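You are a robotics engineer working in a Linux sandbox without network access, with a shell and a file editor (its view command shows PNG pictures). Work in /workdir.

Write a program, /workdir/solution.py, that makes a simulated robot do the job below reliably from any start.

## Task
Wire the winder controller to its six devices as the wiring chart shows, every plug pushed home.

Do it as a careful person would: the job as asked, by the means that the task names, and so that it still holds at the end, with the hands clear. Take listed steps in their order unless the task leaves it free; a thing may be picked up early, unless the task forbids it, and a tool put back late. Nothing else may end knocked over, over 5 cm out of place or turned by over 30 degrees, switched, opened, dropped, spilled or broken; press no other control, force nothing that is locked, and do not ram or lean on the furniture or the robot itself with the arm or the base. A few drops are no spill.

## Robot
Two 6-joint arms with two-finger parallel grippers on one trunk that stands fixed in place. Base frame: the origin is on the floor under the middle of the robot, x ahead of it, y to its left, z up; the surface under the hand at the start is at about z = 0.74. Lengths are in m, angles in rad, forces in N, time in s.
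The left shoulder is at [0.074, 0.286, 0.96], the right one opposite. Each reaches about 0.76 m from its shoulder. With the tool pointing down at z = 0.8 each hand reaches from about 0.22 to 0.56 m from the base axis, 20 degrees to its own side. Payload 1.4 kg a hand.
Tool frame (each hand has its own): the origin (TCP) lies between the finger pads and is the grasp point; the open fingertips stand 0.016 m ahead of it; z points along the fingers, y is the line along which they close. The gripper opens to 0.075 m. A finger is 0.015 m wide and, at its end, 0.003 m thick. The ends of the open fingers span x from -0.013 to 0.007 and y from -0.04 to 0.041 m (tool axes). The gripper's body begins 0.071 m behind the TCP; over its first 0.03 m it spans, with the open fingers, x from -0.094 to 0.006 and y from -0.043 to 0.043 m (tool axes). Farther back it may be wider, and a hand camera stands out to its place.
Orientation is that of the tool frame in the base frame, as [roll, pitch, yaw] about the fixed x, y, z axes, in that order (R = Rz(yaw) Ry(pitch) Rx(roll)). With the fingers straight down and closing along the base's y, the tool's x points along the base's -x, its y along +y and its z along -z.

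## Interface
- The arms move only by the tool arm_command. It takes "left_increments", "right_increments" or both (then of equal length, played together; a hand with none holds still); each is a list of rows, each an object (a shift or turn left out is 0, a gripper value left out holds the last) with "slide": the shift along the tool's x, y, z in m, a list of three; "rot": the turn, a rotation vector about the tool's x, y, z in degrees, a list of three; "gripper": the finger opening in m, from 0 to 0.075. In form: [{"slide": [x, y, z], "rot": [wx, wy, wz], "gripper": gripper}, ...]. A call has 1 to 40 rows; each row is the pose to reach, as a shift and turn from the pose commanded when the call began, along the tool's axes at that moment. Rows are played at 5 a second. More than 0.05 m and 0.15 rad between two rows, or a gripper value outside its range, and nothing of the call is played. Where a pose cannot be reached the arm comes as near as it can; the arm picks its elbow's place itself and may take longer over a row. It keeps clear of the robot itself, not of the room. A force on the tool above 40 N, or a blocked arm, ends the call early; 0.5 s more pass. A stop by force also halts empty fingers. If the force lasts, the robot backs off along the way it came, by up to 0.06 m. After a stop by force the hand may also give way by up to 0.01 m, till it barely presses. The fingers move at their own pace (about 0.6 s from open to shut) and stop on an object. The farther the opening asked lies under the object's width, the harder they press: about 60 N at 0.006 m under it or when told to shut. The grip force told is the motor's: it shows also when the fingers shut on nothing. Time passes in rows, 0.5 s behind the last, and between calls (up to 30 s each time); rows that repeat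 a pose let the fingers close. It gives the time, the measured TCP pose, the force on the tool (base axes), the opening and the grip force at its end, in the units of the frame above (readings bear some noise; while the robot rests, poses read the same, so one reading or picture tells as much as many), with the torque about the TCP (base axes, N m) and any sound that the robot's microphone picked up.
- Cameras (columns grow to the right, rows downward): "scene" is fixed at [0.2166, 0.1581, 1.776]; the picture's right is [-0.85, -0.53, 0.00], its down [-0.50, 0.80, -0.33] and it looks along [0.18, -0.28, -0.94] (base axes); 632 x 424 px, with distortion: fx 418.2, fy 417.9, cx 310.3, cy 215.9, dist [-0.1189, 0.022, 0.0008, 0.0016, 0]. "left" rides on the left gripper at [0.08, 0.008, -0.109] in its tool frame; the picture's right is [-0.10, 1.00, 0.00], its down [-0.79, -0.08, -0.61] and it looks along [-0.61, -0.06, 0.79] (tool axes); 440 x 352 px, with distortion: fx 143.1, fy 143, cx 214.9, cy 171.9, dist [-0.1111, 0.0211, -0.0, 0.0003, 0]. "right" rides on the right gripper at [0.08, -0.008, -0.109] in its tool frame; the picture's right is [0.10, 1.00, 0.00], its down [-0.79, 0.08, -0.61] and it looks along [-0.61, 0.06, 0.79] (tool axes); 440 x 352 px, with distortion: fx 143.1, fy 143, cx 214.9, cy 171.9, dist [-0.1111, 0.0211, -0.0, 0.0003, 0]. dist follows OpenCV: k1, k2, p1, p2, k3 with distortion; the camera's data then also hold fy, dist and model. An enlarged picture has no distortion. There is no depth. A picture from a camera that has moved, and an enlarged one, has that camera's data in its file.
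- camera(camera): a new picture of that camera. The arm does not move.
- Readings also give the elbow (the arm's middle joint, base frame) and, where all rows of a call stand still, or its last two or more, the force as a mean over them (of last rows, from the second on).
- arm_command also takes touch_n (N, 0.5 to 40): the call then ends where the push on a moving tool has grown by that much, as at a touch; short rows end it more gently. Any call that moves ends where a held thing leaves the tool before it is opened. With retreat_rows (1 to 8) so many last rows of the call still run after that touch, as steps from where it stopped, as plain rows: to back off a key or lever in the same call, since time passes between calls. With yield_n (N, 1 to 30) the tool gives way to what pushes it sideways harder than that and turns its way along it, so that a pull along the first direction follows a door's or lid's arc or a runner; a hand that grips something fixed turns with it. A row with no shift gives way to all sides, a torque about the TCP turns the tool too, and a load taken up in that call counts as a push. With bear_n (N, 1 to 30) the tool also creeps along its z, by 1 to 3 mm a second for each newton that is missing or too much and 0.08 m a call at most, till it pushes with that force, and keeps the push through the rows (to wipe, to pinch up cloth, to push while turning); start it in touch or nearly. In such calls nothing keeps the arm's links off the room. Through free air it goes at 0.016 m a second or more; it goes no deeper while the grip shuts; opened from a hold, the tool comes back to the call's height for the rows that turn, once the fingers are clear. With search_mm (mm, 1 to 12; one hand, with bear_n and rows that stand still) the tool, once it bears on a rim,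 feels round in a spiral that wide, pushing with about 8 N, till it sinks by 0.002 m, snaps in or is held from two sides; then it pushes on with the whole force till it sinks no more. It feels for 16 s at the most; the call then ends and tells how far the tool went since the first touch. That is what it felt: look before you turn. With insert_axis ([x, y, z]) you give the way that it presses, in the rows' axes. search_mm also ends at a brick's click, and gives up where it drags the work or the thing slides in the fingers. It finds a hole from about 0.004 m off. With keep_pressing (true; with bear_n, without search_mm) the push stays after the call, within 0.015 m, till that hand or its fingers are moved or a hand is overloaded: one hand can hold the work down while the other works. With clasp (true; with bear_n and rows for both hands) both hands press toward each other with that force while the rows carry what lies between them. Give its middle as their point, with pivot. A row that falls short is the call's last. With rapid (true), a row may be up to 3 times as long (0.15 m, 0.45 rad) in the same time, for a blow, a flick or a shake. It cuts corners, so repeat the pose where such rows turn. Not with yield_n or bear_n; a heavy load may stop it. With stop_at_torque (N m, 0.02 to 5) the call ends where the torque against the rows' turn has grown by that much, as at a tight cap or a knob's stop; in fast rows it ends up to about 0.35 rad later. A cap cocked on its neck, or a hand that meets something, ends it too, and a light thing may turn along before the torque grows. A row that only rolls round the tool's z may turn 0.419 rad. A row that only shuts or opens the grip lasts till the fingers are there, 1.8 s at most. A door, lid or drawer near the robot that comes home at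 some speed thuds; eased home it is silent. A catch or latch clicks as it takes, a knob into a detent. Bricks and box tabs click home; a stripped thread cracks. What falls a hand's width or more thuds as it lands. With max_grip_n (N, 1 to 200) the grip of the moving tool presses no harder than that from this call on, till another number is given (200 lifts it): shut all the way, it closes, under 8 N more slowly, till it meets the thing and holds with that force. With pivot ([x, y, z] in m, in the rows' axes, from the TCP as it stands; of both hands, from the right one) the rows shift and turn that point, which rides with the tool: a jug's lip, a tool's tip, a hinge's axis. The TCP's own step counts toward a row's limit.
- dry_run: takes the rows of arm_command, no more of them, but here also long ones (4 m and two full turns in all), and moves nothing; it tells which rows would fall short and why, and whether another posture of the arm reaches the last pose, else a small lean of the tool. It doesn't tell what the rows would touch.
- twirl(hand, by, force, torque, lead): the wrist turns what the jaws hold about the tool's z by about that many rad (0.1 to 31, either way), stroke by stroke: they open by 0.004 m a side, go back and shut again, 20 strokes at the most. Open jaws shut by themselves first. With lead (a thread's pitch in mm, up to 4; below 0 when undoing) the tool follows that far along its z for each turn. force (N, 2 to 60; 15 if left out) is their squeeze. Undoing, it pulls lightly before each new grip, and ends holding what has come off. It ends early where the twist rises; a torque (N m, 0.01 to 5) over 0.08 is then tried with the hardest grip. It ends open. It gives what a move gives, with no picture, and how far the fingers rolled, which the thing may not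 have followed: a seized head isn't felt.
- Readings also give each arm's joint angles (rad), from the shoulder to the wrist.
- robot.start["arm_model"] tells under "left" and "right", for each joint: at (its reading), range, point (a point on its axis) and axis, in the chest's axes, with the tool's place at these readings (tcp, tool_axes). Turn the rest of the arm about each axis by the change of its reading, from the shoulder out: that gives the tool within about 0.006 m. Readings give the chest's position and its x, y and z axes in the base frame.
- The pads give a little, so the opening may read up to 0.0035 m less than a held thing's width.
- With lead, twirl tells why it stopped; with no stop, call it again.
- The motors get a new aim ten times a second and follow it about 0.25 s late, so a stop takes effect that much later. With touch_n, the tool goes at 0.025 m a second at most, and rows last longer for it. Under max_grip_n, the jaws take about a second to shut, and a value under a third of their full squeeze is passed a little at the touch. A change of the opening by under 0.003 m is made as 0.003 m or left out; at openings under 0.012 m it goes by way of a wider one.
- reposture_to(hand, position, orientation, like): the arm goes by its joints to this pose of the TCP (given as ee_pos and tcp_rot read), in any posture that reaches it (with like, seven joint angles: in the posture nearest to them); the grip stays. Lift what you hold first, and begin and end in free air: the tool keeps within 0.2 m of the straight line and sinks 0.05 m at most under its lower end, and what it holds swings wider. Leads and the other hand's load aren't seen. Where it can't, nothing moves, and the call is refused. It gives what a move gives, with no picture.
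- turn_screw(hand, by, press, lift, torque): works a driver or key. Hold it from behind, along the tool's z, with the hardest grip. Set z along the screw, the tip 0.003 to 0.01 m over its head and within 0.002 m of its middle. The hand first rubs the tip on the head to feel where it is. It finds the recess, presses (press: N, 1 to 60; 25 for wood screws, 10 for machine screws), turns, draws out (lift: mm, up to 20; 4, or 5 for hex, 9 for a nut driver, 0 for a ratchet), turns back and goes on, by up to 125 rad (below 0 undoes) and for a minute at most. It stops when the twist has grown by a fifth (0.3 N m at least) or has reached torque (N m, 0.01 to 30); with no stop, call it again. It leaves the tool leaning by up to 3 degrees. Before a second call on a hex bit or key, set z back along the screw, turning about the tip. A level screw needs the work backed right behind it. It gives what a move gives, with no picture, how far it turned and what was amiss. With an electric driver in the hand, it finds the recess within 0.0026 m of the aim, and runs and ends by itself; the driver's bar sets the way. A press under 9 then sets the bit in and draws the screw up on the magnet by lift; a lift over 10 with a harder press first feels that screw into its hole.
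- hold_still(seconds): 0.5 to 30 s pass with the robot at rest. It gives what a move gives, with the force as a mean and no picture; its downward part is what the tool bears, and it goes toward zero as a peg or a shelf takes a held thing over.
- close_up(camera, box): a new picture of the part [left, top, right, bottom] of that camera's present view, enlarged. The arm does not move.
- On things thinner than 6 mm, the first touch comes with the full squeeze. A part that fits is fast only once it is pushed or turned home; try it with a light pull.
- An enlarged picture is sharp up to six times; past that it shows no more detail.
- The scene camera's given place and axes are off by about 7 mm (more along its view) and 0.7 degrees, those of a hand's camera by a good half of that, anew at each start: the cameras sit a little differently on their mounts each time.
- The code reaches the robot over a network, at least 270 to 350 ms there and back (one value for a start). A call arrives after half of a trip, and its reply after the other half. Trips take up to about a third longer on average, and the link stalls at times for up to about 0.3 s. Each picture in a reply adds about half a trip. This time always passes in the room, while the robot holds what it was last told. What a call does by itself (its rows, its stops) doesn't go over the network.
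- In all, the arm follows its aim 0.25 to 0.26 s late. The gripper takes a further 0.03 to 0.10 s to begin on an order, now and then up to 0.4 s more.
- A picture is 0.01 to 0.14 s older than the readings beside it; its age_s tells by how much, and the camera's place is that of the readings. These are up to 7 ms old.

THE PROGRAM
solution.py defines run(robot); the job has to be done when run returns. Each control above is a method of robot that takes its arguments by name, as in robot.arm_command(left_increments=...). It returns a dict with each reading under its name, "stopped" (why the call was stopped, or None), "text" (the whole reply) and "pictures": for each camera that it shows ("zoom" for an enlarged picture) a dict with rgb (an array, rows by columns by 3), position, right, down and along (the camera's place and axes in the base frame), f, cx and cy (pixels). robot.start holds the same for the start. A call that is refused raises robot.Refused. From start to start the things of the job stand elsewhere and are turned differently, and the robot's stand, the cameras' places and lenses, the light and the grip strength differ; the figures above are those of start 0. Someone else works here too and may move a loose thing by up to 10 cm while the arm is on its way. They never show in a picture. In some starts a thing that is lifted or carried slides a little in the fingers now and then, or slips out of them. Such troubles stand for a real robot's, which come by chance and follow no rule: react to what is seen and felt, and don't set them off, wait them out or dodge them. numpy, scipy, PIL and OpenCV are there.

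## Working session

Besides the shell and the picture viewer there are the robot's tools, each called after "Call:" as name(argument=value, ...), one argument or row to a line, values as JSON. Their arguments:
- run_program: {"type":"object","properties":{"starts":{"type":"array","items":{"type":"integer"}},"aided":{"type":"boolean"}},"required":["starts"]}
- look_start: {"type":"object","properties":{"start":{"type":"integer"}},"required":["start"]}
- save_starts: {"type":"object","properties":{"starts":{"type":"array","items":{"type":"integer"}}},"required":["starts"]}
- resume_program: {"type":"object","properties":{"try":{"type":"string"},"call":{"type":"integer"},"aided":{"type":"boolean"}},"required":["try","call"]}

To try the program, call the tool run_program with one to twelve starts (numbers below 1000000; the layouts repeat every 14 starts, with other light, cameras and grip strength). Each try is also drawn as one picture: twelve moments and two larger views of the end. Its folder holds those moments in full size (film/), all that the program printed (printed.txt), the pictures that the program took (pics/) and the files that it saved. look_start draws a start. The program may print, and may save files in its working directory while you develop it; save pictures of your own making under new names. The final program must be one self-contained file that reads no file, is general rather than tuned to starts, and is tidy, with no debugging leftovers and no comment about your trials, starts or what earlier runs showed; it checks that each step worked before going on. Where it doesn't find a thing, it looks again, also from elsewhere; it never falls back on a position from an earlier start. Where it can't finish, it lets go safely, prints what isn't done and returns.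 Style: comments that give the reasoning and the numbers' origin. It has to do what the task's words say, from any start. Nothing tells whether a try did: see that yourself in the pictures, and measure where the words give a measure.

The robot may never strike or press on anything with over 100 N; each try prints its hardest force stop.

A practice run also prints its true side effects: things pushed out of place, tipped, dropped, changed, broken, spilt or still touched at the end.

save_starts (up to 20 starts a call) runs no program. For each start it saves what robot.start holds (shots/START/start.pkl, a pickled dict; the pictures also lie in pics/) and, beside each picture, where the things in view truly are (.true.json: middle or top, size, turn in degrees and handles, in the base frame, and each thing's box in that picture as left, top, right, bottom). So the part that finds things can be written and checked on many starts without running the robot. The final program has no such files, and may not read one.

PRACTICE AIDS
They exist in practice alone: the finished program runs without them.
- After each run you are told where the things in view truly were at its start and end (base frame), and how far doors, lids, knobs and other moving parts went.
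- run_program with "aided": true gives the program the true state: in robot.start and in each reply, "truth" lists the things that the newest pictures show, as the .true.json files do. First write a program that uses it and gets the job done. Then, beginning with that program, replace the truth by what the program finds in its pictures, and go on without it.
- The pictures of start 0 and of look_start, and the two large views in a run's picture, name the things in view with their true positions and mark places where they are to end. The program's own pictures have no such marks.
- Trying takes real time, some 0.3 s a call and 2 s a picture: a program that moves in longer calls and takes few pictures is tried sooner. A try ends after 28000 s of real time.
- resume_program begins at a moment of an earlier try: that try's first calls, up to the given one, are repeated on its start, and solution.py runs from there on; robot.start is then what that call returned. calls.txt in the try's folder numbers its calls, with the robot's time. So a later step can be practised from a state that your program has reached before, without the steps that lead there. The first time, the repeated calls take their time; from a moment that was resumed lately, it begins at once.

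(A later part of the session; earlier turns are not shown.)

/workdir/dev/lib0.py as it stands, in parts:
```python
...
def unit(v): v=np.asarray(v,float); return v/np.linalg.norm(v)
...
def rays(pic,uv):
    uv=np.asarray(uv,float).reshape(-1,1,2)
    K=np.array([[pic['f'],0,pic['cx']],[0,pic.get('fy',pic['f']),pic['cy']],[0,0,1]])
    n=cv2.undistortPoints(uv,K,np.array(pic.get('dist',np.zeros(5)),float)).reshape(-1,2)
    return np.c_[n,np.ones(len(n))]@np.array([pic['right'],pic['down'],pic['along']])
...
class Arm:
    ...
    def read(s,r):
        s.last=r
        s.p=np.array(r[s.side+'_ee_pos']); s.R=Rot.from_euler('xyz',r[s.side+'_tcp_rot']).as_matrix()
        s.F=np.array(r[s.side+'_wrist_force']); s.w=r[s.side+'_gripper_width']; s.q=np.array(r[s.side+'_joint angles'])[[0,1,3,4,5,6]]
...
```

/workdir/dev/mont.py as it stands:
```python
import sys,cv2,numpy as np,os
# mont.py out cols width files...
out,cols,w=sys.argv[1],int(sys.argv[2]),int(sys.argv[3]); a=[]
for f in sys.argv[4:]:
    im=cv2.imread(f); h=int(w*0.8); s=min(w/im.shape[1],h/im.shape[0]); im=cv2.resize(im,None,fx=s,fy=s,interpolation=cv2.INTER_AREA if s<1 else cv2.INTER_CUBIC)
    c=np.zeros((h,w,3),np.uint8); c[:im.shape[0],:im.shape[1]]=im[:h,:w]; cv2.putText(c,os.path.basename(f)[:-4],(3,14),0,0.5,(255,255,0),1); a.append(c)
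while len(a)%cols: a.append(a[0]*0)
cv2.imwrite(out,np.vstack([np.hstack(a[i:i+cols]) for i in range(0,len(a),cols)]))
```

Call:
run_program(
  starts=[0,3],
  aided=true,
)

```text
start 0: the program ran to its end; ended at 83 s after 77 calls; force stops 0; side effects: none; picture: runs/004_start0/film.png
truly, at the start (base frame, m): orange lead middle [0.342, -0.021, 0.743]; orange plug middle [0.319, 0.212, 0.748], turned 5.0 degrees; orange plug middle [0.364, -0.254, 0.748], turned -174.0 degrees; purple lead middle [0.52, -0.221, 0.743]; purple plug middle [0.467, 0.007, 0.748], turned 13.0 degrees; purple plug middle [0.573, -0.448, 0.748], turned -167.0 degrees; yellow lead middle [0.425, -0.181, 0.743]; yellow plug middle [0.401, 0.052, 0.748], turned 6.0 degrees; yellow plug middle [0.448, -0.413, 0.748], turned -175.0 degrees; red lead middle [0.302, -0.123, 0.743]; red plug middle [0.311, 0.111, 0.748], turned -2.0 degrees; red plug middle [0.292, -0.357, 0.748], turned 178.0 degrees; blue lead middle [0.527, -0.051, 0.743]; blue plug middle [0.537, 0.183, 0.748], turned -3.0 degrees; blue plug middle [0.516, -0.284, 0.749], turned 175.0 degrees; white lead middle [0.416, -0.035, 0.744]
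truly, at the end (base frame, m): orange lead middle [0.342, -0.021, 0.743]; orange plug middle [0.319, 0.212, 0.748], turned 5.0 degrees; orange plug middle [0.364, -0.254, 0.748], turned -174.0 degrees; purple lead middle [0.52, -0.221, 0.743]; purple plug middle [0.467, 0.007, 0.748], turned 13.0 degrees; purple plug middle [0.573, -0.448, 0.748], turned -167.0 degrees; yellow lead middle [0.425, -0.181, 0.743]; yellow plug middle [0.401, 0.052, 0.748], turned 6.0 degrees; yellow plug middle [0.448, -0.413, 0.748], turned -175.0 degrees; red lead middle [0.302, -0.123, 0.743]; red plug middle [0.311, 0.111, 0.748], turned -2.0 degrees; red plug middle [0.292, -0.357, 0.748], turned 178.0 degrees; blue lead middle [0.527, -0.051, 0.743]; blue plug middle [0.537, 0.183, 0.748], turned -3.0 degrees; blue plug middle [0.516, -0.284, 0.749], turned 175.0 degrees; white lead middle [0.416, -0.035, 0.744]
  0.85] err [-0.1 -0.4 -3.5] rerr [-0.04  0.77  0.13] F [ 3.7 -0.3 -0.3] w 0.0751 None real 3.1
right t 24.2 n 7 cmd [ 0.42 -0.35  0.85] err [-0.5  0.3  0.9] rerr [-0.4  -0.32  0.59] F [-5.1  0.5 -0.4] w 0.0751 None real 3.7
right t 26.6 n 3 cmd [ 0.42 -0.38  0.82] err [ 3.3 -1.   7.7] rerr [ 0.41 -0.79  0.41] F [-1.2 -0.6  1.6] w 0.0751 None real 2.4
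right t 29.3 n 3 cmd [ 0.44  -0.4    0.785] err [-2.8  0.5  2.3] rerr [0.69 0.25 0.21] F [-6.4 -1.   2.5] w 0.0751 None real 2.4
right t 32.3 n 3 cmd [ 0.52 -0.38  0.82] err [-0.6 -0.1  4.4] rerr [-0.63 -0.94 -0.33] F [-3.9  0.6  0.6] w 0.0751 None real 2.3
right t 35.1 n 5 cmd [ 0.3  -0.36  0.82] err [ 0.2 -0.3 -0.1] rerr [-0.43  0.6  -0.33] F [ 5.  -0.4 -1.2] w 0.0751 None real 2.9
right t 39.5 n 12 cmd [ 0.3  -0.15  0.9 ] err [-0.6 -1.1  0.1] rerr [ 0.02 -0.4  -0.72] F [-4.9 -4.9 -0.7] w 0.0751 None real 4.7
right t 44.0 n 12 cmd [ 0.35 -0.05  0.86] err [ 0.1 -2.8  1.2] rerr [-0.21 -0.02 -0.54] F [ 1.2 -0.4  0.8] w 0.0751 None real 4.9
right t 48.7 n 14 cmd [ 0.3  -0.2   0.95] err [-2.8  1.8 -3.9] rerr [-0.04  0.8   0.72] F [ 0.4  0.5 -1.4] w 0.0751 None real 5.5
left t 51.1 n 8 cmd [0.4  0.15 0.95] err [-1.5  0.9  1.7] rerr [-0.38 -0.63  0.02] F [-7.5  3.4 -3.4] w 0.0751 None real 3.3
left t 53.8 n 4 cmd [0.48 0.04 0.84] err [3.1 1.  5.8] rerr [-0.53 -0.02 -0.27] F [-3.7  3.8  1. ] w 0.0751 None real 2.6
left t 56.1 n 2 cmd [0.53 0.03 0.79] err [0.4 0.5 3.4] rerr [-0.55  0.18  0.26] F [ 0.7 -0.6  0.1] w 0.0751 None real 1.9
left t 59.5 n 7 cmd [0.45 0.12 0.86] err [-1.6  1.1 -9.9] rerr [ 0.75  0.82 -0.39] F [ 2.9 -2.5 -1.9] w 0.0751 None real 3.6
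left t 63.0 n 7 cmd [0.44 0.15 0.85] err [-1.4 -0.9 -4.3] rerr [ 0.58  0.89 -0.47] F [ 7.8 -2.8 -1.2] w 0.0751 None real 3.8
left t 65.5 n 3 cmd [0.44 0.18 0.8 ] err [-2.1  0.3  1.4] rerr [-0.29  0.02 -0.  ] F [-5.3  3.5 -0.3] w 0.0751 None real 2.4
left t 67.9 n 3 cmd [0.53 0.18 0.8 ] err [-1.6 -2.   2.2] rerr [-0.46 -0.57  0.18] F [-11.3   4.   -1.2] w 0.0751 None real 2.4
left t 70.8 n 5 cmd [0.34 0.18 0.8 ] err [ 1.9  2.3 -1.7] rerr [ 0.69  0.62 -0.07] F [ 5.1 -2.3 -1. ] w 0.0751 None real 3.0
left t 75.0 n 12 cmd [0.35 0.12 0.9 ] err [1.3 2.2 0.5] rerr [ 0.21 -0.51  0.78] F [-3.7  2.8 -2.3] w 0.0751 None real 4.8
left t 79.9 n 15 cmd [0.35 0.1  0.95] err [ 0.8 -1.  -3. ] rerr [0.31 0.23 0.36] F [ 0.6 -1.7 -1.3] w 0.0751 None real 5.5
right t 81.7 n 5 cmd [ 0.35 -0.1   0.86] err [-2.7 -1.6  3.5] rerr [0.09 0.11 0.21] F [-4.4 -3.7 -0.6] w 0.0295 None real 2.6

start 3: the program ran to its end; ended at 78 s after 77 calls; force stops 0; side effects: none; picture: runs/004_start3/film.png
truly, at the start (base frame, m): orange lead middle [0.321, 0.0, 0.743]; orange plug middle [0.327, 0.234, 0.748], turned -2.0 degrees; orange plug middle [0.314, -0.233, 0.748], turned 178.0 degrees; purple lead middle [0.471, -0.119, 0.744]; purple plug middle [0.43, 0.111, 0.749], turned 19.0 degrees; purple plug middle [0.507, -0.35, 0.748], turned -167.0 degrees; yellow lead middle [0.377, -0.1, 0.743]; yellow plug middle [0.351, 0.132, 0.748], turned 7.0 degrees; yellow plug middle [0.404, -0.333, 0.748], turned -174.0 degrees; red lead middle [0.275, -0.079, 0.743]; red plug middle [0.24, 0.153, 0.748], turned 8.0 degrees; red plug middle [0.309, -0.31, 0.748], turned -172.0 degrees; blue lead middle [0.514, 0.058, 0.743]; blue plug middle [0.537, 0.291, 0.748], turned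 -8.0 degrees; blue plug middle [0.496, -0.175, 0.748], turned 178.0 degrees; white lead middle [0.453, 0.015, 0.744]
truly, at the end (base frame, m): orange lead middle [0.321, 0.0, 0.743]; orange plug middle [0.327, 0.234, 0.748], turned -2.0 degrees; orange plug middle [0.314, -0.233, 0.748], turned 178.0 degrees; purple lead middle [0.471, -0.119, 0.744]; purple plug middle [0.43, 0.111, 0.749], turned 19.0 degrees; purple plug middle [0.507, -0.35, 0.748], turned -167.0 degrees; yellow lead middle [0.377, -0.1, 0.743]; yellow plug middle [0.351, 0.132, 0.748], turned 7.0 degrees; yellow plug middle [0.404, -0.333, 0.748], turned -174.0 degrees; red lead middle [0.275, -0.079, 0.743]; red plug middle [0.24, 0.153, 0.748], turned 8.0 degrees; red plug middle [0.309, -0.31, 0.748], turned -172.0 degrees; blue lead middle [0.514, 0.058, 0.743]; blue plug middle [0.537, 0.291, 0.748], turned -8.0 degrees; blue plug middle [0.496, -0.175, 0.748], turned 178.0 degrees; white lead middle [0.453, 0.015, 0.744]
5  0.85] err [-1.5 -0.4 -4.2] rerr [0.08 1.05 0.49] F [ 4.1  1.  -0.8] w 0.0751 None real 3.3
right t 22.2 n 7 cmd [ 0.42 -0.35  0.85] err [0.2 1.3 1.4] rerr [-0.57 -0.5   0.93] F [-4.2  1.6 -0.2] w 0.0751 None real 3.4
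right t 24.5 n 3 cmd [ 0.42 -0.38  0.82] err [ 2.9 -0.2  7.6] rerr [ 0.29 -0.68  0.37] F [ 1.  -0.3  2.7] w 0.0751 None real 2.3
right t 26.8 n 3 cmd [ 0.44  -0.4    0.785] err [-14.1  15.3  33.5] rerr [1.3  3.65 3.16] F [-12.1   7.1  21.5] w 0.074 None real 2.4
right t 29.5 n 3 cmd [ 0.52 -0.38  0.82] err [-12.3   1.7   2.4] rerr [-0.16  2.72  1.08] F [-6.5  1.3 -0.4] w 0.0751 None real 2.4
right t 32.2 n 5 cmd [ 0.3  -0.36  0.82] err [0.9 4.3 1.7] rerr [-0.37  0.65 -0.22] F [ 3.3  0.6 -1.2] w 0.0751 None real 2.8
right t 36.4 n 12 cmd [ 0.3  -0.15  0.9 ] err [-0.9 -2.2 -0.7] rerr [ 0.03 -0.63 -0.89] F [-4.1 -3.1 -0.2] w 0.0751 None real 4.7
right t 40.5 n 12 cmd [ 0.35 -0.05  0.86] err [-3.2 -5.2 -0.8] rerr [-0.72  0.33 -0.63] F [-3.7 -2.4 -0.1] w 0.0751 None real 4.6
right t 45.0 n 14 cmd [ 0.3  -0.2   0.95] err [-2.4  0.9 -5.4] rerr [0.02 0.69 0.66] F [-1.2  0.7 -2.8] w 0.0751 None real 5.2
left t 47.4 n 8 cmd [0.4  0.15 0.95] err [ 1.3 -0.6  3.6] rerr [-0.61 -0.52 -0.09] F [-7.3  3.  -2.6] w 0.0751 None real 3.3
left t 49.9 n 4 cmd [0.48 0.04 0.84] err [0.5 1.6 6.8] rerr [-0.67 -0.43 -0.13] F [ 1.9 -1.4  1.7] w 0.0751 None real 2.5
left t 52.2 n 2 cmd [0.53 0.03 0.79] err [-26.2   7.6  34.6] rerr [ 1.78  4.37 -1.9 ] F [-16.3   8.6  19.2] w 0.0747 None real 2.3
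left t 55.3 n 7 cmd [0.45 0.12 0.86] err [-2.4  0.8 -8.9] rerr [ 1.06  0.89 -0.63] F [ 2.9 -1.9 -2.8] w 0.0751 None real 3.6
left t 58.5 n 7 cmd [0.44 0.15 0.85] err [-1.8 -0.5 -4.4] rerr [ 0.52  0.6  -0.7 ] F [ 4.5 -1.6 -0.6] w 0.0751 None real 3.4
left t 60.8 n 3 cmd [0.44 0.18 0.8 ] err [-1.6  0.9  3.6] rerr [-0.69  0.02 -0.18] F [0.3 0.4 0.6] w 0.0751 None real 2.2
left t 63.2 n 3 cmd [0.53 0.18 0.8 ] err [-0.3 -3.3  4. ] rerr [-0.58 -0.63 -0.01] F [-9.5  3.2 -0.1] w 0.0751 None real 2.6
left t 66.0 n 5 cmd [0.34 0.18 0.8 ] err [-1.   2.1 -1.1] rerr [ 0.69  0.67 -0.16] F [ 5.1 -2.  -1.8] w 0.0751 None real 2.9
left t 70.1 n 12 cmd [0.35 0.12 0.9 ] err [0.3 2.  1.6] rerr [ 0.38 -0.69  0.49] F [-4.4  2.9 -1.5] w 0.0751 None real 4.7
left t 74.8 n 15 cmd [0.35 0.1  0.95] err [-1.6  1.1 -3.9] rerr [0.71 0.44 0.16] F [-3.2 -0.4 -1.2] w 0.0751 None real 5.7
right t 76.6 n 5 cmd [ 0.35 -0.1   0.86] err [-2.5 -3.8  2.7] rerr [0.43 0.29 0.32] F [-5.  -3.3 -0.6] w 0.0296 None real 2.5
```

```bash
cd /workdir; ls -la --time-style=full-iso runs/004_start*/log.pkl runs/004_start*/start.pkl; ls runs/004_start0/pics | grep zoom.png | tr '\n' ' '; python3 dev/mont.py v/a.png 3 520 $(ls runs/004_start0/pics/*zoom.png | sed -n '2p;4p;5p;7p;9p;11p;12p;22p;26p')
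```

```text
-rw-r--r-- 1 agent agent 23364288 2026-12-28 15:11:43.885399419 +0000 runs/004_start0/log.pkl
-rw-r--r-- 1 agent agent  1740660 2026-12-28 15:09:04.731061399 +0000 runs/004_start0/start.pkl
-rw-r--r-- 1 agent agent 23364332 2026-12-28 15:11:38.513399223 +0000 runs/004_start3/log.pkl
-rw-r--r-- 1 agent agent  1740665 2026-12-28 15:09:05.177393619 +0000 runs/004_start3/start.pkl
004_zoom.png 008_zoom.png 011_zoom.png 015_zoom.png 016_zoom.png 020_zoom.png 023_zoom.png 027_zoom.png 030_zoom.png 034_zoom.png 037_zoom.png 038_zoom.png 042_zoom.png 045_zoom.png 049_zoom.png 052_zoom.png 058_zoom.png 061_zoom.png 065_zoom.png 068_zoom.png 072_zoom.png 075_zoom.png 079_zoom.png 082_zoom.png 086_zoom.png 091_zoom.png 
```

View /workdir/v/a.png

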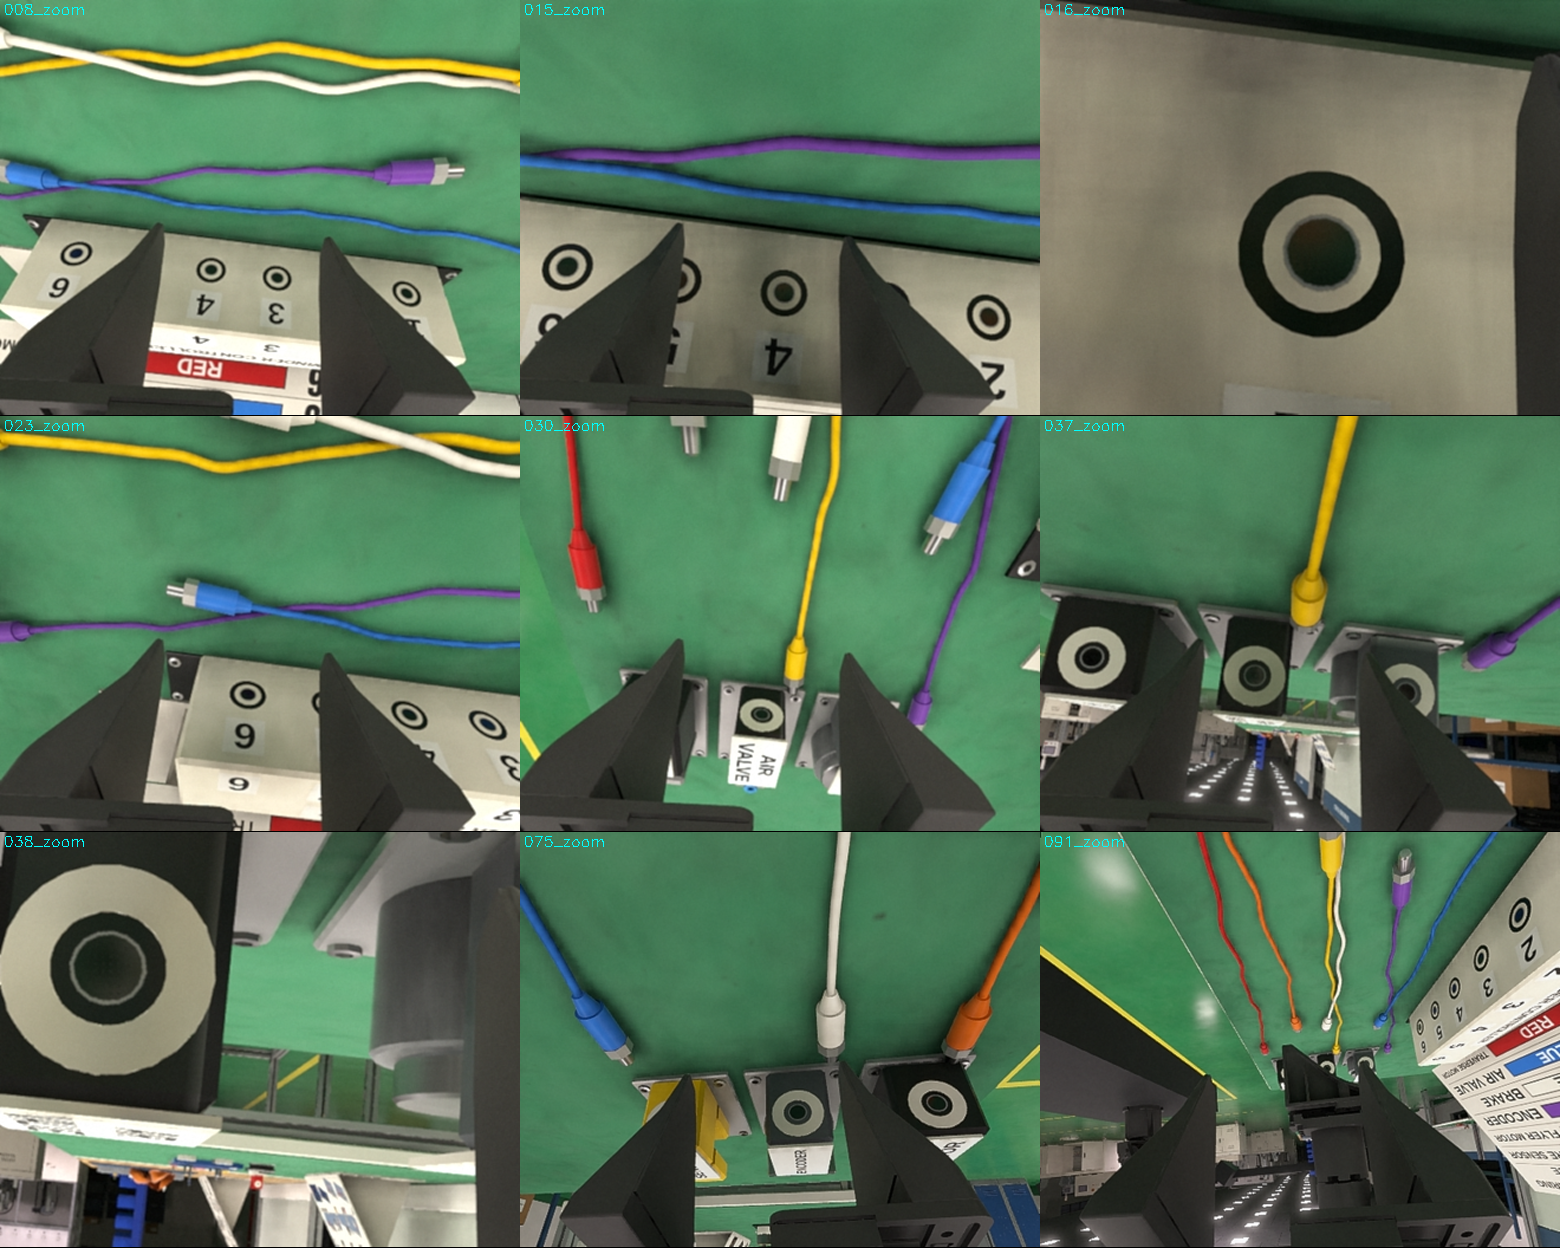

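```bash
cd /workdir; cat > dev/rings0.py <<'E'
from lib0 import *
from scipy.ndimage import map_coordinates
def ell_pts(e,t,s=1.):
    (cx,cy),(a,b),ang=e; c,sn=np.cos(np.radians(ang)),np.sin(np.radians(ang))
    x,y=s*a/2*np.cos(t),s*b/2*np.sin(t)
    return np.c_[cx+c*x-sn*y,cy+sn*x+c*y]
def ell_r(e,P):
    (cx,cy),(a,b),ang=e; c,sn=np.cos(np.radians(ang)),np.sin(np.radians(ang))
    d=P-[cx,cy]; return np.hypot((d[:,0]*c+d[:,1]*sn)/(a/2),(-d[:,0]*sn+d[:,1]*c)/(b/2))
def samp(g,P): return map_coordinates(g,[P[...,1],P[...,0]],order=1,mode='nearest')
def find_rings(pic):
    g=pic['rgb'].astype(np.float32).mean(2); gs=cv2.GaussianBlur(g,(0,0),0.7); out=[]
    t=np.linspace(0,2*np.pi,48,endpoint=False)
    for th in range(25,200,12):
        cs,_=cv2.findContours((gs>th).astype(np.uint8),cv2.RETR_LIST,cv2.CHAIN_APPROX_NONE)
        for c in cs:
            if not 24<len(c)<1200: continue
            e=cv2.fitEllipse(c); a,b=sorted(e[1])
            if a<7 or a<0.3*b: continue
            if np.abs(ell_r(e,c[:,0].astype(float))-1).max()*a/2>1.0+0.02*a: continue
            v=lambda s: samp(gs,ell_pts(e,t,s))
            o,r1,r2,r3,r0=v(1.17),v(0.85),v(0.57),v(0.76),v(0.3)
            kind=None
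            if np.mean(o>1.4*r1+5)>0.9 and np.mean(r2>1.2*r1+5)>0.85 and np.median(r0)<0.8*np.median(r2): kind='c'
            elif np.mean(r3>1.2*v(1.08)+5)>0.8 and np.mean(r3>1.4*v(0.44)+5)>0.9 and np.median(v(0.65))>0.8*np.median(r3): kind='d'
            if kind and not any(np.hypot(*np.subtract(e[0],f[0]))<a/2 for k,f in out): out.append((kind,e))
    res=[]
    for kind,e in out:
        sg=1 if kind=='c' else -1
        for it in range(2):
            s=np.linspace(0.82,1.18,37); P=np.stack([ell_pts(e,t,x) for x in s],1); V=samp(gs,P); d=sg*np.gradient(V,axis=1)
            w=np.maximum(d-0.5*d.max(1,keepdims=True),0)+1e-9; Q=(P*w[...,None]).sum(1)/w.sum(1)[:,None]
            ok=np.ones(len(Q),bool)
            for j in range(3):
                e=cv2.fitEllipse(Q[ok].astype(np.float32)); r=np.abs(ell_r(e,Q)-1); ok=r<max(3*np.median(r),0.005)
        res.append((kind,e,Q[ok]))
    return res
def circle_pose(D):
    # unit-radius circle from rays D -> two (centre, normal)
    m=unit(D.mean(0)); a=unit(np.cross(m,[0.3,0.5,0.8])); B=np.array([a,np.cross(m,a),m]); d=D@B.T; x,y=d[:,0]/d[:,2],d[:,1]/d[:,2]
    k=x.std()
    c=np.linalg.svd(np.c_[x*x/k/k,x*y/k/k,y*y/k/k,x/k,y/k,np.ones(len(x))])[2][-1]/[k*k,k*k,k*k,k,k,1]
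    Q=np.array([[c[0],c[1]/2,c[3]/2],[c[1]/2,c[2],c[4]/2],[c[3]/2,c[4]/2,c[5]]])
    w,V=np.linalg.eigh(Q)
    if w[1]<0: w,V=np.linalg.eigh(-Q)
    l3,l2,l1=w; e3,e1=V[:,0],V[:,2]
    if e3[2]<0:e3=-e3
    g,h=np.sqrt((l1-l2)/(l1-l3)),np.sqrt((l2-l3)/(l1-l3)); out=[]
    for s in (1,-1):
        n=s*g*e1+h*e3; C=(s*g*l3*e1+h*l1*e3)/np.sqrt(-l1*l3)
        out.append((C@B,n@B))
    return out
E
cat > dev/t2.py <<'E'
import sys; sys.path.insert(0,'dev')
from rings0 import *
for run in ('004_start0','004_start3'):
  L=pickle.load(open(f'runs/{run}/log.pkl','rb'))
  for i,l in enumerate(L):
    if 'dist' in l['pic']: continue
    for kind,e,Q in find_rings(l['pic']):
        D=rays(l['pic'],Q); r=0.0125 if kind=='c' else 0.018
        ps=circle_pose(D); C,n=min(ps,key=lambda a:abs(a[1][2]))
        if run[-1]=='0': print(i,l['cam'],kind,np.round(e[1],1),len(Q),l['pic']['position']+C*r,n.round(2),np.linalg.norm(C).round(2))
E
python3 dev/t2.py
```

```text
3 right d [15.2 18.3] 44 [ 0.7574 -0.03    0.6723] [1.   0.   0.01] 27.77
3 right d [15.5 18.3] 48 [ 0.7591 -0.1411  0.6648] [ 1.   -0.01 -0.01] 27.81
3 right d [13.5 19.7] 48 [0.759  0.1919 0.6841] [ 1.   -0.02  0.  ] 31.86
3 right d [14.2 20.8] 47 [ 0.7541 -0.3619  0.6552] [ 1.   -0.    0.02] 31.19
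5 right d [19.9 21.4] 43 [0.7437 0.0149 0.7216] [ 1.   -0.02 -0.  ] 23.55
5 right d [20.2 22.1] 46 [ 0.7439 -0.0956  0.7155] [ 1.   -0.   -0.01] 23.81
5 right d [20.  23.2] 46 [ 0.7453 -0.2067  0.7089] [ 1.    0.01 -0.03] 25.67
5 right d [19.5 24.7] 43 [ 0.7447 -0.3172  0.7031] [ 1.    0.01 -0.02] 28.64
7 right d [25.3 30.4] 47 [0.7044 0.1065 0.7797] [ 1.   -0.    0.01] 22.3
7 right d [28.5 29.1] 48 [ 0.7068 -0.1153  0.7689] [ 1.   -0.02 -0.02] 17.42
7 right d [28.  32.4] 47 [ 0.7069 -0.338   0.7582] [1.   0.01 0.  ] 20.26
8 right d [ 98.4 100.8] 48 [ 0.712  -0.1143  0.7683] [ 1.   -0.    0.02] 17.71
10 right d [23.2 24.6] 45 [ 0.7264 -0.2408  0.7387] [1.   0.   0.02] 20.55
10 right d [20.2 26.5] 47 [ 0.7273 -0.0183  0.7484] [1.   0.   0.01] 24.64
10 right d [18.7 27.6] 36 [0.7257 0.0912 0.7538] [ 1.   -0.01  0.01] 28.39
12 right d [17.2 23. ] 47 [ 0.7047 -0.2419  0.6757] [ 1.   -0.02  0.03] 21.89
12 right d [14.7 25. ] 46 [ 0.7104 -0.0201  0.6847] [ 1.   -0.03  0.02] 25.72
12 right d [13.2 27. ] 46 [0.7128 0.0915 0.6896] [ 1.   -0.02  0.02] 29.44
14 right d [20.2 28.3] 43 [ 0.7399 -0.1917  0.6818] [ 1.   -0.01  0.01] 24.79
14 right d [32.3 39.7] 44 [ 0.4199 -0.4357  0.7766] [-0.02 -1.   -0.06] 16.85
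16 right d [27.8 36.9] 47 [ 0.4237 -0.4403  0.7834] [-0.02 -1.   -0.08] 13.71
18 right d [36.1 48.4] 45 [ 0.3328 -0.435   0.78  ] [-0.02 -1.   -0.05] 12.41
18 right d [36.7 43.5] 39 [ 0.4241 -0.4369  0.7828] [-0.01 -1.   -0.06] 11.58
20 right c [26.5 27.3] 42 [ 0.4186 -0.494   0.7653] [ 0.02 -1.   -0.05] 18.66
20 right d [51.6 58.2] 44 [ 0.3304 -0.435   0.7768] [-0.01 -1.   -0.05] 11.12
21 right d [178.6 182.7] 44 [ 0.4219 -0.4388  0.7792] [-0.02 -1.   -0.06] 9.79
23 right d [37.  43.2] 44 [ 0.5128 -0.4407  0.7822] [-0.02 -1.   -0.05] 11.68
23 right d [18.1 29. ] 48 [ 0.7874 -0.4282  0.3593] [ 0.71 -0.49 -0.5 ] 34.9
23 right d [36.5 48.6] 43 [ 0.4216 -0.4376  0.7799] [-0.02 -1.   -0.06] 12.64
25 right d [34.  42.1] 46 [ 0.334  -0.4381  0.7861] [-0.02 -1.   -0.04] 12.31
27 right d [11.  12.4] 43 [ 0.8702 -0.0981  0.5902] [ 1.   -0.04 -0.03] 43.2
27 right d [10.3 13.4] 47 [ 0.8544 -0.3222  0.5857] [ 1.   -0.02  0.04] 43.45
27 right c [14.8 17.9] 44 [ 0.5441 -0.0713  0.804 ] [ 1.    0.01 -0.03] 31.59
27 right c [15.4 17.5] 48 [ 0.5422 -0.1843  0.7979] [ 1.   -0.03 -0.03] 31.04
29 right d [20.3 21.2] 48 [0.3356 0.2387 0.8062] [0.01 1.   0.05] 23.9
29 right d [19.9 21.6] 48 [0.4261 0.2471 0.8029] [-0.    1.    0.03] 24.67
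31 left c [10.6 19.2] 42 [ 0.5591 -0.0662  0.7987] [ 1.   -0.02 -0.05] 33.73
33 left d [16.3 19.9] 47 [ 0.7586 -0.1835  0.6774] [ 1.   -0.01 -0.05] 28.56
33 left d [16.9 19.7] 40 [ 0.7568 -0.0702  0.6737] [ 1.   -0.01 -0.01] 26.32
33 left d [17.4 19.8] 43 [0.7586 0.0418 0.668 ] [ 1.   -0.02 -0.02] 25.7
33 left d [15.2 20.2] 44 [ 0.7615 -0.299   0.6806] [ 1.   -0.01 -0.04] 32.04
35 left d [23.5 26.2] 47 [ 0.7321 -0.1656  0.7451] [ 1.   -0.01 -0.03] 22.16
35 left d [25.5 26.5] 45 [0.7327 0.0608 0.7361] [ 1.   -0.04 -0.02] 19.26
35 left d [24.7 26. ] 41 [ 0.7325 -0.0521  0.7406] [ 1.    0.02 -0.05] 19.79
37 left d [18.8 26.5] 39 [0.7597 0.0582 0.6512] [ 1.    0.02 -0.03] 26.79
37 left d [31.5 42.3] 41 [0.427  0.2446 0.7713] [-0.02  1.   -0.06] 14.39
39 left d [26.9 36.1] 43 [0.4239 0.2454 0.7727] [-0.03  1.   -0.06] 14.1
41 left c [20. 27.] 42 [0.2985 0.3026 0.7451] [-0.02  1.   -0.04] 23.99
41 left d [39.2 44. ] 46 [0.4226 0.2485 0.7748] [-0.02  1.   -0.06] 11.55
43 left d [37.6 50. ] 43 [0.4212 0.2492 0.7766] [-0.03  1.   -0.06] 12.9
43 left d [16.9 25.5] 48 [0.7607 0.2665 0.3768] [ 0.69  0.58 -0.42] 32.89
45 left d [40.5 44.8] 44 [0.3316 0.2473 0.7753] [-0.02  1.   -0.05] 11.28
47 left d [20.  45.8] 42 [0.3312 0.2336 0.7697] [-0.02  1.   -0.06] 14.92
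47 left d [10.1 13.4] 42 [ 0.8281 -0.0276  0.5715] [1.   0.01 0.  ] 40.34
47 left d [13.8 32.5] 39 [0.4236 0.2353 0.766 ] [-0.01  1.   -0.07] 17.04
47 left c [11.6 22.3] 44 [ 0.5612 -0.1822  0.7956] [ 1.   -0.02 -0.08] 38.11
49 left d [11.9 22. ] 46 [ 0.7398 -0.245   0.6225] [ 1.    0.   -0.05] 39.06
49 left c [12.7 22.5] 40 [ 0.5532 -0.0688  0.7946] [ 1.   -0.04 -0.06] 31.97
```

```bash
cd /workdir; python3 - <<'E'
s=open('dev/rings0.py').read()
s=s.replace("np.median(v(0.65))>0.8*np.median(r3): kind='d'","np.median(v(0.6))>0.75*np.median(r3) and np.median(r3)>60: kind='d'")
s=s.replace("if kind and not any(np.hypot(*np.subtract(e[0],f[0]))<a/2 for k,f in out): out.append((kind,e))\n    res=[]","if kind: out.append((kind,e))\n    res=[]; al=sorted(out,key=lambda o:o[0]); out=[]\n    for kind,e in al:\n        if not any(np.hypot(*np.subtract(e[0],f[0]))<min(e[1])/2 for k,f in out): out.append((kind,e))")
open('dev/rings0.py','w').write(s)
E
cat > dev/t3.py <<'E'
import sys; sys.path.insert(0,'dev')
from rings0 import *
from scipy.optimize import least_squares
for run in ('004_start0','004_start3'):
  L=pickle.load(open(f'runs/{run}/log.pkl','rb')); st=pickle.load(open(f'runs/{run}/start.pkl','rb'))
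  K={s:Kin(st,s) for s in ('left','right')}
  obs=[]
  for i,l in enumerate(L):
    if 'dist' in l['pic']: continue
    if np.linalg.norm(l['p']-l['cp'])>0.02: continue
    for kind,e,Q in find_rings(l['pic']):
        D=rays(l['pic'],Q); r=0.014 if kind=='c' else 0.0195
        ps=circle_pose(D); C,n=min(ps,key=lambda a:abs(a[1][2]))
        P=l['pic']['position']+C*r
        if abs(n[2])>0.2 or abs(P[2]-0.78)>0.05 or (kind=='c')!=(n[0]>0.9): continue
        obs.append(dict(i=i,kind=kind,D=D,P=P,n=n,C=C))
  marks=[]
  for o in obs:
    for j,m in enumerate(marks):
        if m[0]==o['kind'] and np.linalg.norm((m[1]-o['P'])*[1,1,0.3])<0.03: o['j']=j;break
    else: o['j']=len(marks); marks.append((o['kind'],o['P'],np.arctan2(o['n'][1],o['n'][0])))
  M=len(marks); print(run,len(obs),M)
  pickle.dump((obs,marks),open(f'v/{run}_obs.pkl','wb'))
  ids=sorted(set(o['i'] for o in obs))
  def campose(l,x,mode):
    k=K[l['cam']]; a=x[:18] if l['cam']=='left' else x[18:36]
    q=l['q']; p0,R0,J,Pj=k.fk(q,True)
    p1,R1=k.fk(q+a[:6]*('j' in mode))
    dR=R1@R0.T; c=p1+dR@(l['pic']['position']-p0)
    if 't' in mode:
        Rt=R1@rv(a[6:9])@R1.T; c=p1+Rt@(c-p1)+R1@a[9:12]; dR=Rt@dR
    if 'g' in mode:
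        gq=np.array([np.cross(k.fk(q,True)[2][3:,j],(p0+R0@[0,0,-0.08]-Pj[j]))[2] for j in range(6)])
        p2,R2=k.fk(q-gq*a[12:18]); Rg=R2@R0.T; c=p2+Rg@(c-p0); dR=Rg@dR
    return c,dR
  for mode in ('','t','j','jt','jtg'):
    def res(x,show=False):
        out=[]; cp={i:campose(L[i],x,mode) for i in ids}; m=x[38:].reshape(M,4)
        for o in obs:
            c,dR=cp[o['i']]; r=x[36] if o['kind']=='c' else x[37]; P=m[o['j'],:3]; n=np.array([np.cos(m[o['j'],3]),np.sin(m[o['j'],3]),0])
            e=(c+dR@o['C']*r-P)*1000; u=unit(dR@o['C']); e=e-0.6*u*(u@e)
            en=np.degrees(np.cross(dR@o['n'],n))*0.5
            out+=[e,en]
            if show: print(o['i'],L[o['i']]['cam'],o['j'],e.round(1),(en*2).round(1))
        return np.r_[np.concatenate(out),x[:36]*3]
    x0=np.r_[np.zeros(36),0.014,0.0195,np.concatenate([np.r_[m[1],m[2]] for m in marks])]
    s=least_squares(res,x0,loss='soft_l1',x_scale=0.01,max_nfev=15); r=res(s.x)[:-36].reshape(-1,6)
    print(mode,'rms',np.sqrt((r**2).mean(0)).round(2),'radii',s.x[36:38])
    for a in (s.x[:18],s.x[18:36]): print('   j',np.degrees(a[:6]).round(1),'t',np.degrees(a[6:9]).round(1),(a[9:12]*1000).round(1),'g',a[12:])
  print(np.array(sorted(s.x[38:].reshape(M,4).tolist(),key=lambda a:-a[1])))
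  if run[-1]=='0': res(s.x,True)
E
python3 dev/t3.py
```

```text
004_start0 47 14
 rms [2.16 6.35 5.93 0.95 0.8  0.24] radii [0.0133 0.0175]
   j [0. 0. 0. 0. 0. 0.] t [0. 0. 0.] [0. 0. 0.] g [0. 0. 0. 0. 0. 0.]
   j [0. 0. 0. 0. 0. 0.] t [0. 0. 0.] [0. 0. 0.] g [0. 0. 0. 0. 0. 0.]
t rms [2.05 4.27 4.6  0.64 0.59 0.34] radii [0.0133 0.0175]
   j [0. 0. 0. 0. 0. 0.] t [-0.6 -2.3  0.7] [0.2 2.9 6.2] g [ 0. -0.  0.  0. -0. -0.]
   j [ 0. -0.  0.  0. -0.  0.] t [ 2.6 -1.5 -0.5] [-2.5 -0.2 12.5] g [-0.  0.  0.  0.  0. -0.]
j rms [1.93 6.56 1.44 0.55 0.7  0.42] radii [0.0133 0.0176]
   j [ 1.1  0.  -1.   0.9  0.8 -1.3] t [ 0. -0. -0.] [0. 0. 0.] g [-0. -0. -0. -0.  0. -0.]
   j [-0.   0.4 -0.7  2.1  2.9 -0.4] t [-0.  0.  0.] [ 0. -0. -0.] g [ 0. -0.  0. -0.  0.  0.]
jt rms [1.11 4.1  1.19 0.28 0.6  0.23] radii [0.0132 0.0175]
   j [ 0.5 -1.1  1.   2.1 -0.1  0.2] t [-1.7 -4.1 -0.3] [2.8 4.9 4.8] g [ 0.  0. -0.  0. -0.  0.]
   j [ 1.7  1.2 -0.9  2.6  2.2  0.1] t [-0.  -1.5 -0. ] [-5.7  2.9  6.5] g [-0.  0. -0. -0. -0.  0.]
jtg rms [1.04 4.26 0.75 0.23 0.43 0.22] radii [0.0133 0.0174]
   j [ 1.2 -4.8  2.7  1.   1.2  0.4] t [-1.2 -2.7 -0.4] [1.5 4.5 9.8] g [-0.      0.115  -0.0421 -0.0173 -0.0412  0.0014]
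   j [ 1.9  1.3 -2.7  2.9  2.5  0.1] t [ 0.1 -1.2  0.1] [-5.1  0.5 12.8] g [ 0.     -0.0253  0.104   0.1055 -0.0003  0.0003]
[[ 0.4096  0.2445  0.7802  1.5757]
 [ 0.3205  0.2434  0.7794  1.5775]
 [ 0.4076  0.2431  0.7827  1.5917]
 [ 0.3213  0.2314  0.7869  1.5723]
 [ 0.5637  0.0556  0.7755  0.0099]
 [ 0.5663 -0.0047  0.7756  0.0102]
 [ 0.5672 -0.0643  0.7755  0.0103]
 [ 0.5647 -0.0676  0.7777 -0.0268]
 [ 0.5673 -0.1252  0.7761  0.0001]
 [ 0.5664 -0.1873  0.7768 -0.0039]
 [ 0.569  -0.2467  0.7757  0.0005]
 [ 0.419  -0.436   0.7823 -1.5673]
 [ 0.5069 -0.4379  0.7808 -1.5664]
 [ 0.3297 -0.4385  0.782  -1.5655]]
3 right 0 [-0.2  0.5 -0. ] [ 0.  -0.3  0.1]
3 right 1 [ 0.4  0.3 -0.6] [ 0.  -0.8  0. ]
3 right 2 [0.9 2.1 0.3] [ 0.  -1.1 -0.3]
3 right 3 [ 0.6 -1.  -0.3] [ 0.  -1.3  0.1]
5 right 4 [-0.   0.4 -0. ] [ 0.  -0.1 -0.1]
5 right 0 [ 0.3 -1.3  0. ] [ 0.  -2.5 -0.1]
5 right 1 [-0.4 -1.2  0. ] [ 0.  -0.3 -0.5]
5 right 5 [ 0.5  0.2 -0.3] [-0.  -0.1 -0.8]
7 right 4 [0.3 0.4 0.2] [-0.   0.3  0.2]
7 right 1 [-0.1 -0.1 -0.2] [ 0.  -0.1  0.1]
7 right 3 [-0.3  0.1  0.1] [-0.   0.4  0.1]
8 right 1 [-1.1  0.1  0. ] [ 0.  -0.3  0.1]
10 right 3 [0.5 0.8 0.3] [ 0.  -0.1 -0.1]
12 right 3 [-0.2 -0.1 -0.6] [ 0.  -0.  -0.1]
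12 right 1 [ 0.7  0.5 -0.6] [ 0.  -0.3 -0.8]
12 right 0 [0.3 0.2 0.4] [ 0.  -0.1 -0.1]
14 right 5 [-0.4 -0.6 -1.2] [ 0.   0.3 -0.4]
14 right 6 [1.3 1.4 0.6] [-0. -0.  0.]
16 right 6 [-1.6 -0.2 -0.7] [-1.5 -0.   0. ]
18 right 7 [ 0.7  0.4 -0.1] [ 0.2  0.  -0.2]
18 right 6 [-0.1 -0.1 -1. ] [-0.1 -0.  -0.3]
23 right 8 [-0.  0. -0.] [ 0.3  0.  -0.1]
23 right 6 [-0.  -0.7  0.6] [0.2 0.  0.1]
25 right 7 [-0.6 -0.1  0.3] [0.4 0.  0.1]
27 right 1 [-1.9 -0.1  0.8] [ 0.  -1.6 -0.1]
27 right 0 [-1.9 -0.5  0.9] [ 0.  -1.  -1.4]
27 right 5 [-0.9  1.6  0.7] [-0.  -0.9  0. ]
29 right 9 [-0.  0.  0.] [-0.9 -0.  -0.1]
29 right 10 [ 1.  -1.3 -1. ] [0.8 0.  0.2]
31 left 11 [-0.   0.  -0.1] [-0.  -0.7 -0.1]
33 left 0 [-0.2 -1.4 -0. ] [-0.   0.2  0.1]
33 left 4 [ 0.  -0.6 -0.4] [-0.   0.  -0.1]
33 left 2 [ 1.  -0.7 -0.2] [-0.   0.2 -0. ]
33 left 1 [-0.1 -0.5 -0.1] [-0.   0.7 -0.2]
35 left 0 [1.1 0.3 0.1] [-0.   0.3  0.7]
35 left 2 [ 1.5 -0.2 -0.4] [-0.   1.1  0.4]
37 left 2 [-2.   8.5 -1.4] [ 0.  -0.9 -0.3]
37 left 10 [2.6 2.3 0.4] [-0.6 -0.  -0. ]
39 left 10 [-3.3 -1.4 -1.3] [-0.5 -0.  -0.1]
41 left 10 [-1.9  0.8 -1.1] [-1.  -0.   0.2]
43 left 10 [0.3 0.4 1.3] [-1.1 -0.  -0.4]
47 left 2 [-0.9  0.8  1.6] [ 0.  -1.2  0.2]
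47 left 5 [ 0.7 -1.1  0.5] [-0.  -1.7  1.1]
47 left 12 [-0. -0. -0.] [ 1.2  0.  -0.1]
47 left 13 [-0.   0.  -0.1] [ 1.4  0.  -0.1]
49 left 0 [-0.4 21.2 -2.7] [ 0.  -1.8  0.3]
49 left 1 [ 1.  17.3  0.9] [ 0.  -3.1  1.5]
004_start3 47 20
 rms [2.71 7.46 2.21 0.55 0.84 0.31] radii [0.0129 0.0174]
   j [0. 0. 0. 0. 0. 0.] t [0. 0. 0.] [0. 0. 0.] g [0. 0. 0. 0. 0. 0.]
   j [0. 0. 0. 0. 0. 0.] t [0. 0. 0.] [0. 0. 0.] g [0. 0. 0. 0. 0. 0.]
t rms [2.19 8.09 1.52 0.42 0.57 0.32] radii [0.013  0.0175]
   j [0. 0. 0. 0. 0. 0.] t [ 0.1  0.4 -1.6] [0.7 0.9 2.8] g [ 0.  0. -0.  0. -0. -0.]
   j [-0. -0.  0.  0. -0.  0.] t [-2.   1.5 -1.1] [ 3.7 -9.6  0.3] g [-0. -0.  0. -0. -0. -0.]
j rms [1.04 7.85 0.91 0.35 0.81 0.22] radii [0.0131 0.0177]
   j [ 0.2  2.5 -1.7  1.9 -0.1  1.5] t [-0. -0. -0.] [ 0. -0. -0.] g [-0. -0. -0. -0. -0. -0.]
   j [-1.2  0.4  1.5  0.7 -2.  -0.9] t [-0.  0. -0.] [ 0. -0. -0.] g [-0. -0.  0.  0. -0.  0.]
jt rms [0.84 7.3  0.6  0.52 0.59 0.23] radii [0.0133 0.0172]
   j [-0.7  1.1  0.6  0.4 -1.2  0.3] t [-0.8 -1.7 -0.2] [ 5.4 -7.2  4.9] g [-0.  0.  0.  0. -0. -0.]
   j [-1.7  0.4  1.2  1.1 -2.  -0.6] t [-0.8 -0.8 -0.6] [5.7 1.2 6.4] g [-0.  0.  0.  0.  0. -0.]
jtg rms [1.42 7.03 1.77 0.37 0.58 0.31] radii [0.0134 0.0191]
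   j [-1.1  0.3 -0.2  0.6 -0.  -0.3] t [-0.6 -0.7  0.4] [ 5.7 -8.2  5.1] g [-0.      0.009   0.0029  0.0015 -0.0003  0.    ]
   j [-1.8  0.3  0.7  0.5 -1.2 -0.6] t [-1.1  0.3 -0.6] [4.8 1.8 3.3] g [ 0.     -0.0035  0.0057  0.0047 -0.0005  0.    ]
[[ 0.287   0.3247  0.769   1.5411]
 [ 0.3696  0.3197  0.7738  1.5227]
 [ 0.3847  0.3176  0.77    1.5248]
 [ 0.281   0.3142  0.775   1.5173]
 [ 0.3859  0.2975  0.7644  1.5151]
 [ 0.5243  0.0966  0.777  -0.025 ]
 [ 0.5211  0.0903  0.7723 -0.0635]
 [ 0.5237  0.0362  0.7744 -0.029 ]
 [ 0.529   0.0339  0.7877 -0.0457]
 [ 0.5209 -0.0256  0.7748 -0.0245]
 [ 0.5295 -0.0301  0.7866 -0.0587]
 [ 0.5188 -0.0867  0.7724 -0.0227]
 [ 0.5129 -0.1007  0.7743 -0.086 ]
 [ 0.5162 -0.1476  0.7727 -0.0303]
 [ 0.5152 -0.2075  0.773  -0.0334]
 [ 0.272  -0.3987  0.7662 -1.5978]
 [ 0.3622 -0.4051  0.7625 -1.5931]
 [ 0.4589 -0.4052  0.7693 -1.5953]
 [ 0.2806 -0.4258  0.7703 -1.6194]
 [ 0.4712 -0.4454  0.7784 -1.6033]]
```

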